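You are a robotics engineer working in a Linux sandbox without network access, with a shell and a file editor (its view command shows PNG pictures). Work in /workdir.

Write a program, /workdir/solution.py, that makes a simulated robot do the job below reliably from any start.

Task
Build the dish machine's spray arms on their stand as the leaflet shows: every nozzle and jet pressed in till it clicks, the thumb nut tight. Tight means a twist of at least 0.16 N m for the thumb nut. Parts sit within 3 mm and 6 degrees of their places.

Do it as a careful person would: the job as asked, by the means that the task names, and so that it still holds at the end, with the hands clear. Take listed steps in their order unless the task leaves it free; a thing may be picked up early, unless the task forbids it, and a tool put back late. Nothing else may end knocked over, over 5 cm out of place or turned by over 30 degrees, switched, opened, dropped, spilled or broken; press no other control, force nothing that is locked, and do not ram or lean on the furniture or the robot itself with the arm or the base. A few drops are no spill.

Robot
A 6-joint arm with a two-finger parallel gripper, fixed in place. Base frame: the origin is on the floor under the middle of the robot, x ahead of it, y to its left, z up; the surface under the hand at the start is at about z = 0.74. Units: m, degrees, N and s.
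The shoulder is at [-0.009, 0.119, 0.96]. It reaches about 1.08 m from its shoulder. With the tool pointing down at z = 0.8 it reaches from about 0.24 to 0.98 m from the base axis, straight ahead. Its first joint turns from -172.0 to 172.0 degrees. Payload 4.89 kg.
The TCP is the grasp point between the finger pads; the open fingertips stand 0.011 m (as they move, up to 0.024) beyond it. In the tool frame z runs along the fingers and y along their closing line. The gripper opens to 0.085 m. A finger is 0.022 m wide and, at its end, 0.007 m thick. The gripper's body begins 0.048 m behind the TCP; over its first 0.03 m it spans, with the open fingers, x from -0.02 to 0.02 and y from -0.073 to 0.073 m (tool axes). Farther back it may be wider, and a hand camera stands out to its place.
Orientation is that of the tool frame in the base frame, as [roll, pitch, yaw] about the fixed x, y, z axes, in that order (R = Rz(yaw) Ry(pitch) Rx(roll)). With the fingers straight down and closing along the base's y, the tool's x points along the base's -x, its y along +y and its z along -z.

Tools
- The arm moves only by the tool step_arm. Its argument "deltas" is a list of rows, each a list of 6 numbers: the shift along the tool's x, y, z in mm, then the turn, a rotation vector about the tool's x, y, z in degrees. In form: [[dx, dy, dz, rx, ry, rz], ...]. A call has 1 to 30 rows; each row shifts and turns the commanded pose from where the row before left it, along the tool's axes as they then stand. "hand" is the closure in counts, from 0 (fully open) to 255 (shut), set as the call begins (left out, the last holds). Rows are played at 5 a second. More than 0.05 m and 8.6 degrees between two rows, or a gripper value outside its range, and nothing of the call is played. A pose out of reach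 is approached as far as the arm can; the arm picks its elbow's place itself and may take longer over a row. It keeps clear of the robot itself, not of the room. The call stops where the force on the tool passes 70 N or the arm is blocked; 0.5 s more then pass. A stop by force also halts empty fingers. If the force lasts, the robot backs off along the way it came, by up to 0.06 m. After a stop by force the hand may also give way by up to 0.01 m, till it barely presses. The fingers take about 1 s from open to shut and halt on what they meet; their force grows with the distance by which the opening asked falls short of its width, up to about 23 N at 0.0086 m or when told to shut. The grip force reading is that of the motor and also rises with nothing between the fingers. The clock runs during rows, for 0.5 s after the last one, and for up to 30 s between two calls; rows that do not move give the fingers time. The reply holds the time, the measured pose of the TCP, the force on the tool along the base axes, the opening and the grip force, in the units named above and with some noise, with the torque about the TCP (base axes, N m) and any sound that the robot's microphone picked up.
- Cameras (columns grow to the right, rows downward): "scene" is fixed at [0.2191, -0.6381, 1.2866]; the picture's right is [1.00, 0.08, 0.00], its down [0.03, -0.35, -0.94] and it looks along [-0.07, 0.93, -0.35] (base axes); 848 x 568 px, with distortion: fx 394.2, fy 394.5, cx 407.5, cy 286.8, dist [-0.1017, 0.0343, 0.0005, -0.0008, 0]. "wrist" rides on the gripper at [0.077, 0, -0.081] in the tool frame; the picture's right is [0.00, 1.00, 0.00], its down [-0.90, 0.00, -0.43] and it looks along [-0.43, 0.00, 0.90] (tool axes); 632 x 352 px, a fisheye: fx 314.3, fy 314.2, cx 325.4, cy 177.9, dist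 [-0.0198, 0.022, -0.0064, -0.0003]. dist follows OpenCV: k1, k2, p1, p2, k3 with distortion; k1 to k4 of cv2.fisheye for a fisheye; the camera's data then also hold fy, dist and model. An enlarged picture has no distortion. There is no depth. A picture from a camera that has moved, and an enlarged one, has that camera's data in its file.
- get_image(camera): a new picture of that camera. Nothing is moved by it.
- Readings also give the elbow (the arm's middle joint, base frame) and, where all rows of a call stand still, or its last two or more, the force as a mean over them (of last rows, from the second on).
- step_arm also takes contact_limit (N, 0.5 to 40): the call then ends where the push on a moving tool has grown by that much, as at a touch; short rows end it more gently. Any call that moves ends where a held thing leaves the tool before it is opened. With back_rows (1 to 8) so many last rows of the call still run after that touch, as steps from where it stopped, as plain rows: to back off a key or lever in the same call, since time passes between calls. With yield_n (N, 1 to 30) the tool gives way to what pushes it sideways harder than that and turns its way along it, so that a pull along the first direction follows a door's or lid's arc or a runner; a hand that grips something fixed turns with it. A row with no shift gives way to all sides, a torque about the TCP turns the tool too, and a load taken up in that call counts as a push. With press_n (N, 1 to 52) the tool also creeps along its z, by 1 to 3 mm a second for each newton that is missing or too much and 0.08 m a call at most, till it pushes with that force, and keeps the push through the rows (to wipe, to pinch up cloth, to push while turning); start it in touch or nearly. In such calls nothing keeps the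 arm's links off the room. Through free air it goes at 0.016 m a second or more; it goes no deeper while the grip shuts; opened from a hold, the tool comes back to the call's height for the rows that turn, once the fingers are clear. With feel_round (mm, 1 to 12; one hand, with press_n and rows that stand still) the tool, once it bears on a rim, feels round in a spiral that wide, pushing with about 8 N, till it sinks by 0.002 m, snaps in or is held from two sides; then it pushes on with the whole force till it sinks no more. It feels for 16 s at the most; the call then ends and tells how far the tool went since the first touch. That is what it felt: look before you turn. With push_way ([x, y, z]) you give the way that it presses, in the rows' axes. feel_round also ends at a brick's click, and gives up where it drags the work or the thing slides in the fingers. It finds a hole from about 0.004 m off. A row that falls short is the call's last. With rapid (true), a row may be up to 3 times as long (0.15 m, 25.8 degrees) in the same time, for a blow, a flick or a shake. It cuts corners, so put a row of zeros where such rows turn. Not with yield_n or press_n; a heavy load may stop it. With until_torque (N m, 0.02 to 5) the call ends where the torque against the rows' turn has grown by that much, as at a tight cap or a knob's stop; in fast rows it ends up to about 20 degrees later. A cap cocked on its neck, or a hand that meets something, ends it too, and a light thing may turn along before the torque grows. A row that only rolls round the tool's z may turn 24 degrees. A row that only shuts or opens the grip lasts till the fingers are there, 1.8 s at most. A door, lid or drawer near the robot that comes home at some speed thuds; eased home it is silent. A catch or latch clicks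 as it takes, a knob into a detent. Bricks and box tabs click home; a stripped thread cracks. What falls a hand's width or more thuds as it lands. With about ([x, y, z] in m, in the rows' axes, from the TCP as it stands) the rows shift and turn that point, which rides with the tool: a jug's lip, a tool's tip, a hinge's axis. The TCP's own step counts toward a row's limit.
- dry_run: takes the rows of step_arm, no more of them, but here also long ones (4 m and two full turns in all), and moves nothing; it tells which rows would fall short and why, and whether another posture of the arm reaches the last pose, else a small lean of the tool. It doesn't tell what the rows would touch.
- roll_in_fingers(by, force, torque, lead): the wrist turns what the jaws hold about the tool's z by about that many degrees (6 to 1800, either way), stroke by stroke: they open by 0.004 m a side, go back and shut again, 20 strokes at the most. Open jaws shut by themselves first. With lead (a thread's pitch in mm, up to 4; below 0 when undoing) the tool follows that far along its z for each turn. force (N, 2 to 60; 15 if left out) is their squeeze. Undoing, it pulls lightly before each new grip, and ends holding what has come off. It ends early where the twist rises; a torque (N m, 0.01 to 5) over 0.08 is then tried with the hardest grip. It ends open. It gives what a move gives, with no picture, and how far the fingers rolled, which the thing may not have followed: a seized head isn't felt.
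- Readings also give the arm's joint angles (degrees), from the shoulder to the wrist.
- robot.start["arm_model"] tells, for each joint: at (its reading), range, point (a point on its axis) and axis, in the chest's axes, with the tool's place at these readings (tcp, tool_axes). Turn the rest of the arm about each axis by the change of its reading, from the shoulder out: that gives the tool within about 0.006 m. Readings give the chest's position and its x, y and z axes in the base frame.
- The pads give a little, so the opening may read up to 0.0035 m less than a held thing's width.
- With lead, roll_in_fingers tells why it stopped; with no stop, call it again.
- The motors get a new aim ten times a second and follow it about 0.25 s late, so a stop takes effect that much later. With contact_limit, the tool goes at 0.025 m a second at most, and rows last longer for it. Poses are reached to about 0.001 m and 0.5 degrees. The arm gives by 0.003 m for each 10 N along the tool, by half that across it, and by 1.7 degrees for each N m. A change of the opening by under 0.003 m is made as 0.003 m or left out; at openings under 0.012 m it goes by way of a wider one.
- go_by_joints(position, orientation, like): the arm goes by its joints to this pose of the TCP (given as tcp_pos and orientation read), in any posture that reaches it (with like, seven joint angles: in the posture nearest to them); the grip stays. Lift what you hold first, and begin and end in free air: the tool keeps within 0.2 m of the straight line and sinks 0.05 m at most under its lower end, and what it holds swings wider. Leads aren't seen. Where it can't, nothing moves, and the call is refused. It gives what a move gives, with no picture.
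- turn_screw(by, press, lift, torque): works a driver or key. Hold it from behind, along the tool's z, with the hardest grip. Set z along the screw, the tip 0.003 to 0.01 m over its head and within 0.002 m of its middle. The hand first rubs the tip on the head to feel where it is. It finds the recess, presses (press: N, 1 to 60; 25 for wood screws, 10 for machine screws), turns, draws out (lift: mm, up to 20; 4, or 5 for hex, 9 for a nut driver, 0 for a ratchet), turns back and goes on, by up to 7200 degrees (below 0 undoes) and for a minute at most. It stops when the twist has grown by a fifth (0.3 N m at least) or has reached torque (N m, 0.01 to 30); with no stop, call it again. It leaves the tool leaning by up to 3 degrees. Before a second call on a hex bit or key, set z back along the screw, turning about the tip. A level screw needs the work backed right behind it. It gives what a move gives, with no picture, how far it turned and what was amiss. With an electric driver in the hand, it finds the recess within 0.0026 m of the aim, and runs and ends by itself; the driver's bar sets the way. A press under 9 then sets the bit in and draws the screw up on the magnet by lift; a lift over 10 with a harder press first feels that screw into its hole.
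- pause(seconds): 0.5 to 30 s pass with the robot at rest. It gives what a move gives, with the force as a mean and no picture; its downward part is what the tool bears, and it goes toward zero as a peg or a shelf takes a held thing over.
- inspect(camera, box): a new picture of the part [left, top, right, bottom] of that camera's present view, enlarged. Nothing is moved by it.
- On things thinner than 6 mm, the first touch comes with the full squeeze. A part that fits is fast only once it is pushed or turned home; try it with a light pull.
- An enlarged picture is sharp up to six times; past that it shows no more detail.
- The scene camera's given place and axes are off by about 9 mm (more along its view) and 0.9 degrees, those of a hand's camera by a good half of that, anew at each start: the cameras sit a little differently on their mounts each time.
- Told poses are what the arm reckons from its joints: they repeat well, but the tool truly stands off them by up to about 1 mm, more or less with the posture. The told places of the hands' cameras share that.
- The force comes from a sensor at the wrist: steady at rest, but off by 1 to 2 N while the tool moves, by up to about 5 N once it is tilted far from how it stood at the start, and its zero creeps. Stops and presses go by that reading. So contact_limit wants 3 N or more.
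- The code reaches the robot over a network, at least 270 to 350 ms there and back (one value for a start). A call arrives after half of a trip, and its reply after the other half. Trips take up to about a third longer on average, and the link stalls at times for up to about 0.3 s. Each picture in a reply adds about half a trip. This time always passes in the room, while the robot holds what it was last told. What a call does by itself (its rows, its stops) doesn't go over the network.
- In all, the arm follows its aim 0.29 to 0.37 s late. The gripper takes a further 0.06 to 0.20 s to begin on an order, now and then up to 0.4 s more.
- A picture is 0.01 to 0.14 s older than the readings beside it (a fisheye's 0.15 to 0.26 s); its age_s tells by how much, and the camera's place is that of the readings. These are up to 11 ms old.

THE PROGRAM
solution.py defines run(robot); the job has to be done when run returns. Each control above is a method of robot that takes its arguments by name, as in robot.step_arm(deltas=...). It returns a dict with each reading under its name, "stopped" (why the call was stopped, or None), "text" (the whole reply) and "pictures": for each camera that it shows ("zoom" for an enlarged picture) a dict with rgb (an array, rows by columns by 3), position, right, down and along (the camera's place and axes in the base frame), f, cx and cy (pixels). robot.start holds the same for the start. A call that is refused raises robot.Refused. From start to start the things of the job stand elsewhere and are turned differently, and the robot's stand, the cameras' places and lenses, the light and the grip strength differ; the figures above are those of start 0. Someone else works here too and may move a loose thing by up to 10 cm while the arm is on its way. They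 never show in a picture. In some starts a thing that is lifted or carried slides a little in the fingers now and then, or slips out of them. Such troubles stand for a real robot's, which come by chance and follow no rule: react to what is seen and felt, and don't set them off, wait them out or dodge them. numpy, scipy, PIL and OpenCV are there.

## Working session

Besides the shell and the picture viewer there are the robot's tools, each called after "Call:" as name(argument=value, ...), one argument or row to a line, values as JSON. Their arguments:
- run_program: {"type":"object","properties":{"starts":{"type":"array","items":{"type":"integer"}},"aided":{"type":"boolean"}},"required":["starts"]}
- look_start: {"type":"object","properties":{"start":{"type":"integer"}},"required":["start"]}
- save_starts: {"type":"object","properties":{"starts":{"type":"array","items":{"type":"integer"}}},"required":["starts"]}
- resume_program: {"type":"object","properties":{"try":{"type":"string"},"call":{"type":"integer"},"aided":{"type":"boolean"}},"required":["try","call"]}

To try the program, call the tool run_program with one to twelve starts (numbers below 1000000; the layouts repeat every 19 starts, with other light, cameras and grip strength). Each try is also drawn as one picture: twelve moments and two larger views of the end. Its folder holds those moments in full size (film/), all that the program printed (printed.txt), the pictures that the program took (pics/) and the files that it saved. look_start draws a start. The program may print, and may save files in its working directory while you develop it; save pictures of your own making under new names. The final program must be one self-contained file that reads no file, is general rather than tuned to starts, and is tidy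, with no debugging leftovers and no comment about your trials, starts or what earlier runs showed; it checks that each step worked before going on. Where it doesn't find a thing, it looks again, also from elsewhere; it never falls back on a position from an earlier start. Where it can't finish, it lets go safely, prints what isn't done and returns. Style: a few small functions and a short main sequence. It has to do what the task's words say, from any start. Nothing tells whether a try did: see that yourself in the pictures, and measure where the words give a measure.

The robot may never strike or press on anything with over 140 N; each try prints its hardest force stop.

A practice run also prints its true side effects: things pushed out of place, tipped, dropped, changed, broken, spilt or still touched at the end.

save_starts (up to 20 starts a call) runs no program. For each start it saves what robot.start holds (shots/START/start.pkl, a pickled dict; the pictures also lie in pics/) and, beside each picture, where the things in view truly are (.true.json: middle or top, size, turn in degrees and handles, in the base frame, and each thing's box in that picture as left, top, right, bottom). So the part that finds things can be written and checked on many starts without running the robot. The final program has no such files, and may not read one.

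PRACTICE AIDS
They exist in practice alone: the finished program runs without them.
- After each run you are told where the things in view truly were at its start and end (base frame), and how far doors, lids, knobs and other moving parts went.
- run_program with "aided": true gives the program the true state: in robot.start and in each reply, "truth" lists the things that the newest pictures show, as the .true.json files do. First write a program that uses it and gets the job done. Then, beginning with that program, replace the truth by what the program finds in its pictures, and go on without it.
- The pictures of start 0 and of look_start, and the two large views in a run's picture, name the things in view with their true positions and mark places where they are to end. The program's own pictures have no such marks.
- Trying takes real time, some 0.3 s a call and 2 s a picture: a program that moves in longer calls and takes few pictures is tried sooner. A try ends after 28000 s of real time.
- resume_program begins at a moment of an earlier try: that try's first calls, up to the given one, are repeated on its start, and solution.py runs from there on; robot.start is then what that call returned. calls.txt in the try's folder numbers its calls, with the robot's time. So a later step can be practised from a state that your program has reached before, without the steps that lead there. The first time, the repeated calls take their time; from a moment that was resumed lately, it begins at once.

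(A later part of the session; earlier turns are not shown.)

Call:
run_program(
  starts=[19,20,21,22,23,24,25,26,27,28],
)

```text
start 19: the program ran to its end; ended at 124 s after 49 calls; force stops 0; side effects: none; picture: runs/023_start19/film.png
truly, at the start (base frame, m): wash arm middle [0.582, 0.525, 0.751], turned -16.0 degrees; rinse arm middle [0.269, 0.591, 0.748], turned -135.0 degrees; thrust bearing middle [0.547, 0.293, 0.748], turned 2.0 degrees; spacer sleeve middle [0.813, 0.435, 0.757], turned 3.0 degrees; top washer middle [0.587, 0.135, 0.744], turned -27.0 degrees; wash nozzle middle [0.742, 0.285, 0.75], turned 115.0 degrees; wash nozzle middle [0.788, -0.045, 0.75], turned 56.0 degrees; wash nozzle middle [0.83, 0.009, 0.75], turned 51.0 degrees; wash nozzle middle [0.903, 0.276, 0.75], turned -95.0 degrees; wash nozzle middle [0.64, 0.152, 0.75], turned -23.0 degrees; wash nozzle middle [0.756, 0.245, 0.75], turned -70.0 degrees; rinse jet middle [0.723, 0.031, 0.756], turned 62.0 degrees; rinse jet middle [0.704, 0.355, 0.748], turned -150.0 degrees; rinse jet middle [0.849, 0.082, 0.756], turned 56.0 degrees; rinse jet middle [0.812, 0.133, 0.756], turned -140.0 degrees; thumb nut middle [0.919, 0.017, 0.749], turned -94.0 degrees
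truly, at the end (base frame, m): wash arm middle [0.582, 0.525, 0.751], turned -16.0 degrees; rinse arm middle [0.269, 0.591, 0.748], turned -135.0 degrees; thrust bearing middle [0.547, 0.293, 0.748], turned 2.0 degrees; spacer sleeve middle [0.813, 0.435, 0.757], turned 3.0 degrees; top washer middle [0.587, 0.135, 0.744], turned -27.0 degrees; wash nozzle middle [0.742, 0.285, 0.75], turned 115.0 degrees; wash nozzle middle [0.788, -0.045, 0.75], turned 56.0 degrees; wash nozzle middle [0.83, 0.009, 0.75], turned 51.0 degrees; wash nozzle middle [0.903, 0.276, 0.75], turned -95.0 degrees; wash nozzle middle [0.64, 0.152, 0.75], turned -23.0 degrees; wash nozzle middle [0.756, 0.245, 0.75], turned -70.0 degrees; rinse jet middle [0.723, 0.031, 0.756], turned 62.0 degrees; rinse jet middle [0.704, 0.355, 0.748], turned -150.0 degrees; rinse jet middle [0.849, 0.082, 0.756], turned 56.0 degrees; rinse jet middle [0.812, 0.133, 0.756], turned -140.0 degrees; thumb nut middle [0.919, 0.017, 0.749], turned -94.0 degrees
[17] sweep 
[49] survey -> stand [579.6 368.3 741.2] cam [1.8 4.7 1.9] [-0.1 -0.   0.2] counts [1, 1, 1, 1, 6, 0, 1, 4, 1, 1] cpu 33

start 20: the program ran to its end; ended at 113 s after 43 calls; force stops 0; side effects: none; picture: runs/023_start20/film.png
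truly, at the start (base frame, m): wash arm middle [0.481, 0.458, 0.751], turned 158.0 degrees; rinse arm middle [0.293, 0.664, 0.748], turned -138.0 degrees; thrust bearing middle [0.716, 0.273, 0.745], turned -102.0 degrees; spacer sleeve middle [0.972, 0.051, 0.757], turned -133.0 degrees; top washer middle [0.59, 0.191, 0.744], turned -7.0 degrees; wash nozzle middle [0.784, -0.011, 0.758], turned 39.0 degrees; wash nozzle middle [1.004, 0.084, 0.75], turned -74.0 degrees; wash nozzle middle [0.603, 0.274, 0.758], turned -165.0 degrees; wash nozzle middle [0.644, 0.108, 0.75], turned 75.0 degrees; wash nozzle middle [0.627, -0.042, 0.75], turned -174.0 degrees; wash nozzle middle [0.79, -0.121, 0.75], turned 69.0 degrees; rinse jet middle [0.704, -0.068, 0.748], turned 173.0 degrees; rinse jet middle [0.745, -0.095, 0.748], turned 154.0 degrees; rinse jet middle [0.653, 0.149, 0.748], turned 161.0 degrees; rinse jet middle [0.717, 0.132, 0.748], turned 70.0 degrees; thumb nut middle [0.569, 0.074, 0.749], turned -7.0 degrees
truly, at the end (base frame, m): wash arm middle [0.481, 0.458, 0.751], turned 158.0 degrees; rinse arm middle [0.293, 0.664, 0.748], turned -138.0 degrees; thrust bearing middle [0.716, 0.273, 0.745], turned -102.0 degrees; spacer sleeve middle [0.972, 0.051, 0.757], turned -133.0 degrees; top washer middle [0.59, 0.191, 0.744], turned -7.0 degrees; wash nozzle middle [0.784, -0.011, 0.758], turned 39.0 degrees; wash nozzle middle [1.004, 0.084, 0.75], turned -74.0 degrees; wash nozzle middle [0.603, 0.274, 0.758], turned -165.0 degrees; wash nozzle middle [0.644, 0.108, 0.75], turned 75.0 degrees; wash nozzle middle [0.627, -0.042, 0.75], turned -174.0 degrees; wash nozzle middle [0.79, -0.121, 0.75], turned 69.0 degrees; rinse jet middle [0.704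, -0.068, 0.748], turned 173.0 degrees; rinse jet middle [0.745, -0.095, 0.748], turned 154.0 degrees; rinse jet middle [0.653, 0.149, 0.748], turned 161.0 degrees; rinse jet middle [0.717, 0.132, 0.748], turned 70.0 degrees; thumb nut middle [0.569, 0.074, 0.749], turned -7.0 degrees
[17] sweep 
[43] survey -> stand [580.  296.1 742. ] cam [ 3.7 -1.4 -1.2] [-0.5 -0.3 -0.2] counts [1, 1, 1, 1, 6, 1, 1, 4, 1, 1] cpu 33

start 21: the program ran to its end; ended at 125 s after 47 calls; force stops 0; side effects: none; picture: runs/023_start21/film.png
truly, at the start (base frame, m): wash arm middle [0.445, 0.454, 0.751], turned -21.0 degrees; rinse arm middle [0.222, 0.583, 0.748], turned 70.0 degrees; thrust bearing middle [0.548, 0.039, 0.745], turned 5.0 degrees; spacer sleeve middle [0.838, -0.109, 0.753], turned -138.0 degrees; top washer middle [0.467, 0.081, 0.744], turned -61.0 degrees; wash nozzle middle [0.978, 0.06, 0.75], turned 156.0 degrees; wash nozzle middle [0.646, -0.19, 0.75], turned -157.0 degrees; wash nozzle middle [0.637, 0.072, 0.75], turned 58.0 degrees; wash nozzle middle [0.953, -0.001, 0.75], turned 153.0 degrees; wash nozzle middle [0.54, -0.087, 0.75], turned 11.0 degrees; wash nozzle middle [0.72, -0.079, 0.75], turned -88.0 degrees; rinse jet middle [0.679, 0.308, 0.748], turned 39.0 degrees; rinse jet middle [0.903, -0.028, 0.748], turned -32.0 degrees; rinse jet middle [0.585, 0.132, 0.754], turned -124.0 degrees; rinse jet middle [0.526, -0.048, 0.748], turned 109.0 degrees; thumb nut middle [0.683, -0.002, 0.757], turned 128.0 degrees
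truly, at the end (base frame, m): wash arm middle [0.445, 0.454, 0.751], turned -21.0 degrees; rinse arm middle [0.222, 0.583, 0.748], turned 70.0 degrees; thrust bearing middle [0.548, 0.039, 0.745], turned 5.0 degrees; spacer sleeve middle [0.838, -0.109, 0.753], turned -138.0 degrees; top washer middle [0.467, 0.081, 0.744], turned -61.0 degrees; wash nozzle middle [0.978, 0.06, 0.75], turned 156.0 degrees; wash nozzle middle [0.646, -0.19, 0.75], turned -157.0 degrees; wash nozzle middle [0.637, 0.072, 0.75], turned 58.0 degrees; wash nozzle middle [0.953, -0.001, 0.75], turned 153.0 degrees; wash nozzle middle [0.54, -0.087, 0.75], turned 11.0 degrees; wash nozzle middle [0.72, -0.079, 0.75], turned -88.0 degrees; rinse jet middle [0.679, 0.308, 0.748], turned 39.0 degrees; rinse jet middle [0.903, -0.028, 0.748], turned -32.0 degrees; rinse jet middle [0.585, 0.132, 0.754], turned -124.0 degrees; rinse jet middle [0.526, -0.048, 0.748], turned 109.0 degrees; thumb nut middle [0.683, -0.002, 0.757], turned 128.0 degrees
[17] sweep 
[47] survey -> stand [508.9 225.9 740.7] cam [ 5.9 -1.8 -4.4] [ 0.1 -0.2  0.5] counts [1, 1, 0, 1, 6, 0, 1, 4, 0, 1] cpu 38

start 22: the program ran to its end; ended at 123 s after 51 calls; force stops 0; side effects: none; picture: runs/023_start22/film.png
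truly, at the start (base frame, m): wash arm middle [0.173, 0.616, 0.751], turned 61.0 degrees; rinse arm middle [0.253, 0.418, 0.748], turned -117.0 degrees; thrust bearing middle [0.367, 0.158, 0.745], turned 7.0 degrees; spacer sleeve middle [0.493, 0.0, 0.753], turned -51.0 degrees; top washer middle [0.539, 0.287, 0.744], turned 0.0 degrees; wash nozzle middle [0.804, 0.153, 0.75], turned -1.0 degrees; wash nozzle middle [0.651, 0.259, 0.75], turned 169.0 degrees; wash nozzle middle [0.453, -0.003, 0.75], turned 155.0 degrees; wash nozzle middle [0.76, 0.095, 0.758], turned -161.0 degrees; wash nozzle middle [0.467, 0.057, 0.75], turned 179.0 degrees; wash nozzle middle [0.769, 0.219, 0.75], turned -87.0 degrees; rinse jet middle [0.701, -0.045, 0.748], turned 38.0 degrees; rinse jet middle [0.804, 0.045, 0.748], turned 170.0 degrees; rinse jet middle [0.556, 0.047, 0.756], turned -122.0 degrees; rinse jet middle [0.492, 0.1, 0.748], turned -64.0 degrees; thumb nut middle [0.573, -0.081, 0.749], turned 114.0 degrees
truly, at the end (base frame, m): wash arm middle [0.173, 0.616, 0.751], turned 61.0 degrees; rinse arm middle [0.253, 0.418, 0.748], turned -117.0 degrees; thrust bearing middle [0.367, 0.158, 0.745], turned 7.0 degrees; spacer sleeve middle [0.493, 0.0, 0.753], turned -51.0 degrees; top washer middle [0.539, 0.287, 0.744], turned 0.0 degrees; wash nozzle middle [0.804, 0.153, 0.75], turned -1.0 degrees; wash nozzle middle [0.651, 0.259, 0.75], turned 169.0 degrees; wash nozzle middle [0.453, -0.003, 0.75], turned 155.0 degrees; wash nozzle middle [0.76, 0.095, 0.758], turned -161.0 degrees; wash nozzle middle [0.467, 0.057, 0.75], turned 179.0 degrees; wash nozzle middle [0.769, 0.219, 0.75], turned -87.0 degrees; rinse jet middle [0.701, -0.045, 0.748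], turned 38.0 degrees; rinse jet middle [0.804, 0.045, 0.748], turned 170.0 degrees; rinse jet middle [0.556, 0.047, 0.756], turned -122.0 degrees; rinse jet middle [0.492, 0.1, 0.748], turned -64.0 degrees; thumb nut middle [0.573, -0.081, 0.749], turned 114.0 degrees
[17] sweep 
[51] survey -> stand [438.6 296.5 741. ] cam [-3.9 -2.   1.8] [-0.2 -0.   0.2] counts [1, 1, 0, 1, 6, 0, 1, 4, 1, 1] cpu 34

start 23: the program ran to its end; ended at 135 s after 53 calls; force stops 0; side effects: none; picture: runs/023_start23/film.png
truly, at the start (base frame, m): wash arm middle [0.332, 0.485, 0.751], turned 45.0 degrees; rinse arm middle [0.204, 0.607, 0.748], turned 92.0 degrees; thrust bearing middle [0.407, 0.209, 0.752], turned 74.0 degrees; spacer sleeve middle [0.668, 0.277, 0.757], turned -87.0 degrees; top washer middle [0.562, -0.085, 0.744], turned -67.0 degrees; wash nozzle middle [0.627, -0.031, 0.758], turned -14.0 degrees; wash nozzle middle [0.559, 0.285, 0.75], turned 167.0 degrees; wash nozzle middle [0.753, 0.217, 0.753], turned 57.0 degrees; wash nozzle middle [0.41, 0.057, 0.75], turned 1.0 degrees; wash nozzle middle [0.819, 0.191, 0.75], turned 24.0 degrees; wash nozzle middle [0.664, -0.006, 0.758], turned -85.0 degrees; rinse jet middle [0.484, 0.349, 0.748], turned 173.0 degrees; rinse jet middle [0.675, 0.205, 0.748], turned -95.0 degrees; rinse jet middle [0.842, 0.114, 0.748], turned -115.0 degrees; rinse jet middle [0.494, -0.014, 0.748], turned -179.0 degrees; thumb nut middle [0.736, -0.1, 0.749], turned -130.0 degrees
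truly, at the end (base frame, m): wash arm middle [0.332, 0.485, 0.751], turned 45.0 degrees; rinse arm middle [0.204, 0.607, 0.748], turned 92.0 degrees; thrust bearing middle [0.407, 0.209, 0.752], turned 74.0 degrees; spacer sleeve middle [0.668, 0.277, 0.757], turned -87.0 degrees; top washer middle [0.562, -0.085, 0.744], turned -67.0 degrees; wash nozzle middle [0.627, -0.031, 0.758], turned -14.0 degrees; wash nozzle middle [0.559, 0.285, 0.75], turned 167.0 degrees; wash nozzle middle [0.753, 0.217, 0.753], turned 57.0 degrees; wash nozzle middle [0.41, 0.057, 0.75], turned 1.0 degrees; wash nozzle middle [0.819, 0.191, 0.75], turned 24.0 degrees; wash nozzle middle [0.664, -0.006, 0.758], turned -85.0 degrees; rinse jet middle [0.484, 0.349, 0.748], turned 173.0 degrees; rinse jet middle [0.675, 0.205, 0.748], turned -95.0 degrees; rinse jet middle [0.842, 0.114, 0.748], turned -115.0 degrees; rinse jet middle [0.494, -0.014, 0.748], turned -179.0 degrees; thumb nut middle [0.736, -0.1, 0.749], turned -130.0 degrees
[17] sweep 
[53] survey -> stand [473.9 261.3 741. ] cam [ 1.  -7.  -3.4] [-0.6  0.5  0.5] counts [1, 1, 1, 1, 6, 1, 1, 4, 1, 1] cpu 38

start 24: the program ran to its end; ended at 121 s after 47 calls; force stops 0; side effects: none; picture: runs/023_start24/film.png
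truly, at the start (base frame, m): wash arm middle [0.482, 0.457, 0.751], turned 46.0 degrees; rinse arm middle [0.307, 0.493, 0.748], turned -101.0 degrees; thrust bearing middle [0.87, -0.108, 0.745], turned 145.0 degrees; spacer sleeve middle [0.768, 0.3, 0.757], turned 154.0 degrees; top washer middle [1.017, 0.026, 0.744], turned -27.0 degrees; wash nozzle middle [0.607, 0.23, 0.758], turned 150.0 degrees; wash nozzle middle [0.68, 0.151, 0.75], turned 134.0 degrees; wash nozzle middle [0.704, 0.221, 0.75], turned 153.0 degrees; wash nozzle middle [0.624, 0.289, 0.758], turned -44.0 degrees; wash nozzle middle [0.786, 0.146, 0.75], turned 142.0 degrees; wash nozzle middle [0.718, -0.068, 0.75], turned -146.0 degrees; rinse jet middle [0.692, 0.098, 0.748], turned 67.0 degrees; rinse jet middle [0.714, 0.065, 0.748], turned 135.0 degrees; rinse jet middle [0.783, -0.08, 0.756], turned -45.0 degrees; rinse jet middle [0.75, -0.11, 0.748], turned -103.0 degrees; thumb nut middle [0.848, 0.237, 0.749], turned 134.0 degrees
truly, at the end (base frame, m): rinse arm middle [0.307, 0.493, 0.748], turned -101.0 degrees; thrust bearing middle [0.87, -0.108, 0.745], turned 145.0 degrees; spacer sleeve middle [0.768, 0.3, 0.757], turned 154.0 degrees; top washer middle [1.017, 0.026, 0.744], turned -27.0 degrees; wash nozzle middle [0.607, 0.23, 0.758], turned 150.0 degrees; wash nozzle middle [0.68, 0.151, 0.75], turned 134.0 degrees; wash nozzle middle [0.704, 0.221, 0.75], turned 153.0 degrees; wash nozzle middle [0.624, 0.289, 0.758], turned -44.0 degrees; wash nozzle middle [0.786, 0.146, 0.75], turned 142.0 degrees; rinse jet middle [0.692, 0.098, 0.748], turned 67.0 degrees; rinse jet middle [0.714, 0.065, 0.748], turned 135.0 degrees; thumb nut middle [0.848, 0.237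, 0.749], turned 134.0 degrees; nozzle board middle [0.834, 0.036, 0.749], turned -45.0 degrees
[17] sweep 
[47] survey -> stand [615.3 261.4 740.9] cam [ 1.7 -0.6  3.8] [-0.2 -0.1  0.1] counts [1, 1, 1, 1, 6, 1, 1, 4, 1, 1] cpu 35

start 25: the program ran to its end; ended at 126 s after 49 calls; force stops 0; side effects: none; picture: runs/023_start25/film.png
truly, at the start (base frame, m): wash arm middle [0.562, 0.218, 0.751], turned -63.0 degrees; rinse arm middle [0.583, -0.015, 0.748], turned -178.0 degrees; thrust bearing middle [0.742, -0.25, 0.745], turned 7.0 degrees; spacer sleeve middle [0.536, -0.389, 0.757], turned -150.0 degrees; top washer middle [0.595, -0.321, 0.75], turned -86.0 degrees; wash nozzle middle [0.607, -0.149, 0.75], turned -96.0 degrees; wash nozzle middle [0.532, -0.514, 0.758], turned 68.0 degrees; wash nozzle middle [0.506, -0.621, 0.75], turned -123.0 degrees; wash nozzle middle [0.662, -0.24, 0.75], turned -3.0 degrees; wash nozzle middle [0.703, -0.639, 0.75], turned 20.0 degrees; wash nozzle middle [0.503, -0.237, 0.75], turned -44.0 degrees; rinse jet middle [0.598, -0.545, 0.756], turned 63.0 degrees; rinse jet middle [0.461, -0.236, 0.748], turned 113.0 degrees; rinse jet middle [0.773, -0.454, 0.748], turned -58.0 degrees; rinse jet middle [0.385, -0.592, 0.748], turned 68.0 degrees; thumb nut middle [0.646, -0.654, 0.749], turned -90.0 degrees
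truly, at the end (base frame, m): wash arm middle [0.562, 0.218, 0.751], turned -63.0 degrees; rinse arm middle [0.583, -0.015, 0.748], turned -178.0 degrees; spacer sleeve middle [0.536, -0.389, 0.757], turned -150.0 degrees; wash nozzle middle [0.532, -0.514, 0.758], turned 68.0 degrees; wash nozzle middle [0.506, -0.621, 0.75], turned -123.0 degrees; wash nozzle middle [0.703, -0.639, 0.75], turned 20.0 degrees; rinse jet middle [0.598, -0.545, 0.756], turned 63.0 degrees; rinse jet middle [0.773, -0.454, 0.748], turned -58.0 degrees; rinse jet middle [0.385, -0.592, 0.748], turned 68.0 degrees; thumb nut middle [0.646, -0.654, 0.749], turned -90.0 degrees; nozzle board middle [0.599, -0.503, 0.749], turned -88.0 degrees
[17] sweep 
[49] survey -> stand [ 569.9 -200.   741.1] cam [-1.7  0.6 -9.5] [ 0.1  0.3 -0.1] counts [1, 1, 1, 1, 6, 1, 1, 4, 1, 1] cpu 36

start 26: the program ran to its end; ended at 111 s after 43 calls; force stops 0; side effects: none; picture: runs/023_start26/film.png
truly, at the start (base frame, m): wash arm middle [0.322, 0.208, 0.751], turned 124.0 degrees; rinse arm middle [0.283, 0.516, 0.748], turned 100.0 degrees; thrust bearing middle [0.454, 0.035, 0.745], turned 115.0 degrees; spacer sleeve middle [0.658, 0.207, 0.757], turned -19.0 degrees; top washer middle [0.712, 0.123, 0.744], turned 108.0 degrees; wash nozzle middle [0.83, 0.001, 0.758], turned -80.0 degrees; wash nozzle middle [0.774, 0.226, 0.75], turned -180.0 degrees; wash nozzle middle [0.62, 0.131, 0.756], turned 124.0 degrees; wash nozzle middle [0.568, -0.094, 0.75], turned 140.0 degrees; wash nozzle middle [0.566, 0.004, 0.75], turned -140.0 degrees; rinse jet middle [0.735, 0.212, 0.748], turned 1.0 degrees; rinse jet middle [0.585, 0.064, 0.748], turned 57.0 degrees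; rinse jet middle [0.833, -0.138, 0.748], turned -71.0 degrees; thumb nut middle [0.739, -0.232, 0.749], turned 108.0 degrees
truly, at the end (base frame, m): wash arm middle [0.322, 0.208, 0.751], turned 124.0 degrees; rinse arm middle [0.283, 0.516, 0.748], turned 100.0 degrees; thrust bearing middle [0.454, 0.035, 0.745], turned 115.0 degrees; spacer sleeve middle [0.658, 0.207, 0.757], turned -19.0 degrees; top washer middle [0.712, 0.123, 0.744], turned 108.0 degrees; wash nozzle middle [0.83, 0.001, 0.758], turned -80.0 degrees; wash nozzle middle [0.774, 0.226, 0.75], turned -180.0 degrees; wash nozzle middle [0.62, 0.131, 0.756], turned 124.0 degrees; wash nozzle middle [0.679, 0.03, 0.75], turned -128.0 degrees; wash nozzle middle [0.568, -0.094, 0.75], turned 140.0 degrees; wash nozzle middle [0.566, 0.004, 0.75], turned -140.0 degrees; rinse jet middle [0.735, 0.212, 0.748], turned 1.0 degrees; rinse jet middle [0.864, 0.113, 0.749], turned 11.0 degrees; rinse jet middle [0.585, 0.064, 0.748], turned 57.0 degrees; rinse jet middle [0.833, -0.138, 0.748], turned -71.0 degrees; thumb nut middle [0.739, -0.232, 0.749], turned 108.0 degrees
[17] sweep 
[43] survey -> stand [544.  190.9 740.9] cam [ 3.9 -2.3 -3.2] [-0.1 -0.4 -0. ] counts [1, 1, 0, 1, 6, 1, 1, 4, 1, 1] cpu 35

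start 27: the program ran to its end; ended at 124 s after 47 calls; force stops 0; side effects: none; picture: runs/023_start27/film.png
truly, at the start (base frame, m): wash arm middle [0.434, 0.435, 0.751], turned -178.0 degrees; rinse arm middle [0.286, 0.656, 0.748], turned 83.0 degrees; thrust bearing middle [0.593, 0.029, 0.745], turned 136.0 degrees; spacer sleeve middle [0.528, 0.059, 0.757], turned -167.0 degrees; top washer middle [0.691, 0.397, 0.744], turned -96.0 degrees; wash nozzle middle [0.724, -0.131, 0.75], turned 73.0 degrees; wash nozzle middle [0.717, 0.341, 0.75], turned -26.0 degrees; wash nozzle middle [0.801, -0.103, 0.75], turned 157.0 degrees; wash nozzle middle [0.465, 0.141, 0.75], turned 1.0 degrees; wash nozzle middle [0.749, 0.159, 0.75], turned -175.0 degrees; wash nozzle middle [0.641, -0.107, 0.75], turned 95.0 degrees; rinse jet middle [0.518, 0.141, 0.748], turned 31.0 degrees; rinse jet middle [0.55, 0.125, 0.748], turned -150.0 degrees; rinse jet middle [0.588, -0.039, 0.748], turned 13.0 degrees; rinse jet middle [0.639, 0.104, 0.748], turned 0.0 degrees; thumb nut middle [0.811, 0.236, 0.749], turned 169.0 degrees
truly, at the end (base frame, m): wash arm middle [0.434, 0.435, 0.751], turned -178.0 degrees; rinse arm middle [0.286, 0.656, 0.748], turned 83.0 degrees; thrust bearing middle [0.593, 0.029, 0.745], turned 136.0 degrees; spacer sleeve middle [0.528, 0.059, 0.757], turned -167.0 degrees; top washer middle [0.691, 0.397, 0.744], turned -96.0 degrees; wash nozzle middle [0.724, -0.131, 0.75], turned 73.0 degrees; wash nozzle middle [0.717, 0.341, 0.75], turned -26.0 degrees; wash nozzle middle [0.801, -0.103, 0.75], turned 157.0 degrees; wash nozzle middle [0.465, 0.141, 0.75], turned 1.0 degrees; wash nozzle middle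 [0.749, 0.159, 0.75], turned -175.0 degrees; wash nozzle middle [0.641, -0.107, 0.75], turned 95.0 degrees; rinse jet middle [0.518, 0.141, 0.748], turned 31.0 degrees; rinse jet middle [0.55, 0.125, 0.748], turned -150.0 degrees; rinse jet middle [0.588, -0.039, 0.748], turned 13.0 degrees; rinse jet middle [0.639, 0.104, 0.748], turned 0.0 degrees; thumb nut middle [0.811, 0.236, 0.749], turned 169.0 degrees
[17] sweep 
[47] survey -> stand [544.2 261.8 741. ] cam [-5.7  1.2  7.5] [-0.6  0.3 -1. ] counts [1, 1, 1, 1, 6, 0, 1, 4, 1, 2] cpu 34

start 28: the program ran to its end; ended at 135 s after 53 calls; force stops 0; side effects: none; picture: runs/023_start28/film.png
truly, at the start (base frame, m): wash arm middle [0.438, 0.364, 0.751], turned 68.0 degrees; rinse arm middle [0.367, 0.538, 0.748], turned -140.0 degrees; thrust bearing middle [0.956, 0.087, 0.745], turned -150.0 degrees; spacer sleeve middle [0.602, 0.065, 0.757], turned 65.0 degrees; top washer middle [0.695, 0.24, 0.744], turned 156.0 degrees; wash nozzle middle [0.714, 0.323, 0.75], turned 20.0 degrees; wash nozzle middle [0.778, -0.167, 0.75], turned -26.0 degrees; wash nozzle middle [0.657, -0.102, 0.75], turned 165.0 degrees; wash nozzle middle [0.622, 0.13, 0.75], turned -148.0 degrees; wash nozzle middle [0.569, -0.046, 0.75], turned -55.0 degrees; wash nozzle middle [0.978, -0.012, 0.75], turned 76.0 degrees; rinse jet middle [0.71, 0.205, 0.748], turned 178.0 degrees; rinse jet middle [0.774, -0.031, 0.756], turned -37.0 degrees; rinse jet middle [0.948, -0.04, 0.748], turned 128.0 degrees; rinse jet middle [0.569, 0.201, 0.756], turned 175.0 degrees; thumb nut middle [0.434, 0.131, 0.749], turned 166.0 degrees
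truly, at the end (base frame, m): wash arm middle [0.438, 0.364, 0.751], turned 68.0 degrees; rinse arm middle [0.367, 0.538, 0.748], turned -140.0 degrees; thrust bearing middle [0.956, 0.087, 0.745], turned -150.0 degrees; spacer sleeve middle [0.602, 0.065, 0.757], turned 65.0 degrees; top washer middle [0.695, 0.24, 0.744], turned 156.0 degrees; wash nozzle middle [0.714, 0.323, 0.75], turned 20.0 degrees; wash nozzle middle [0.778, -0.167, 0.75], turned -26.0 degrees; wash nozzle middle [0.657, -0.102, 0.75], turned 165.0 degrees; wash nozzle middle [0.622, 0.13, 0.75], turned -148.0 degrees; wash nozzle middle [0.569, -0.046, 0.75], turned -55.0 degrees; wash nozzle middle [0.978, -0.012, 0.75], turned 76.0 degrees; rinse jet middle [0.71, 0.205, 0.748], turned 178.0 degrees; rinse jet middle [0.774, -0.031, 0.756], turned -37.0 degrees; rinse jet middle [0.948, -0.04, 0.748], turned 128.0 degrees; rinse jet middle [0.569, 0.201, 0.756], turned 175.0 degrees; thumb nut middle [0.434, 0.131, 0.749], turned 166.0 degrees
[19] sweep 
[53] survey -> stand [580.7 226.7 741.1] cam [-0.5  0.7  4. ] [-0.3 -0.3 -0.1] counts [1, 1, 1, 1, 6, 3, 1, 4, 1, 1] cpu 36
```

```bash
cd /workdir && ls && ls dev dev/src dev/tails runs && wc -l dev/src/*
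```

```text
__pycache__
dev
pics
runs
shots
solution.py
start0
v
dev:
base.py
build.sh
cmp.py
data.py
ed.py
ik0.py
large.pkl
lib.py
mont.py
ov1.py
p6.pkl
src
t_111.py
t_cal.py
t_detect.py
t_dims.py
t_grip.py
t_lag.py
t_map.py
t_tri.py
tails
tools.py

dev/src:
00_head.py
10_shapes.py
20_vision.py
30_detect.py
35_bench.py
40_arm.py
50_plan.py
55_grip.py
60_job.py
70_handle.py

dev/tails:
bare.py
calib.py
exp.py
exp1.py
exp2.py
exp3.py
log.py
probe.py
survey0.py
survey1.py
trace.py
track.py

runs:
002_start1
003_start6
004_start6
005_start7
006_start7
007_start7
008_start7
009_start0
010_start1
010_start2
010_start3
010_start4
010_start5
010_start6
010_start7
010_start8
010_start9
011_start10
011_start11
011_start12
011_start13
011_start14
011_start15
011_start16
011_start17
011_start18
012_start13
012_start15
013_start13
014_start0
014_start13
014_start15
014_start7
015_start0
016_start0
017_start0
017_start11
017_start5
018_start0
019_start0
020_start0
020_start11
020_start5
021_start0
021_start5
022_start0
023_start19
023_start20
023_start21
023_start22
023_start23
023_start24
023_start25
023_start26
023_start27
023_start28
  110 dev/src/00_head.py
  189 dev/src/10_shapes.py
  228 dev/src/20_vision.py
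  146 dev/src/30_detect.py
  145 dev/src/35_bench.py
  145 dev/src/40_arm.py
   94 dev/src/50_plan.py
  191 dev/src/55_grip.py
  169 dev/src/60_job.py
  326 dev/src/70_handle.py
 1743 total
```

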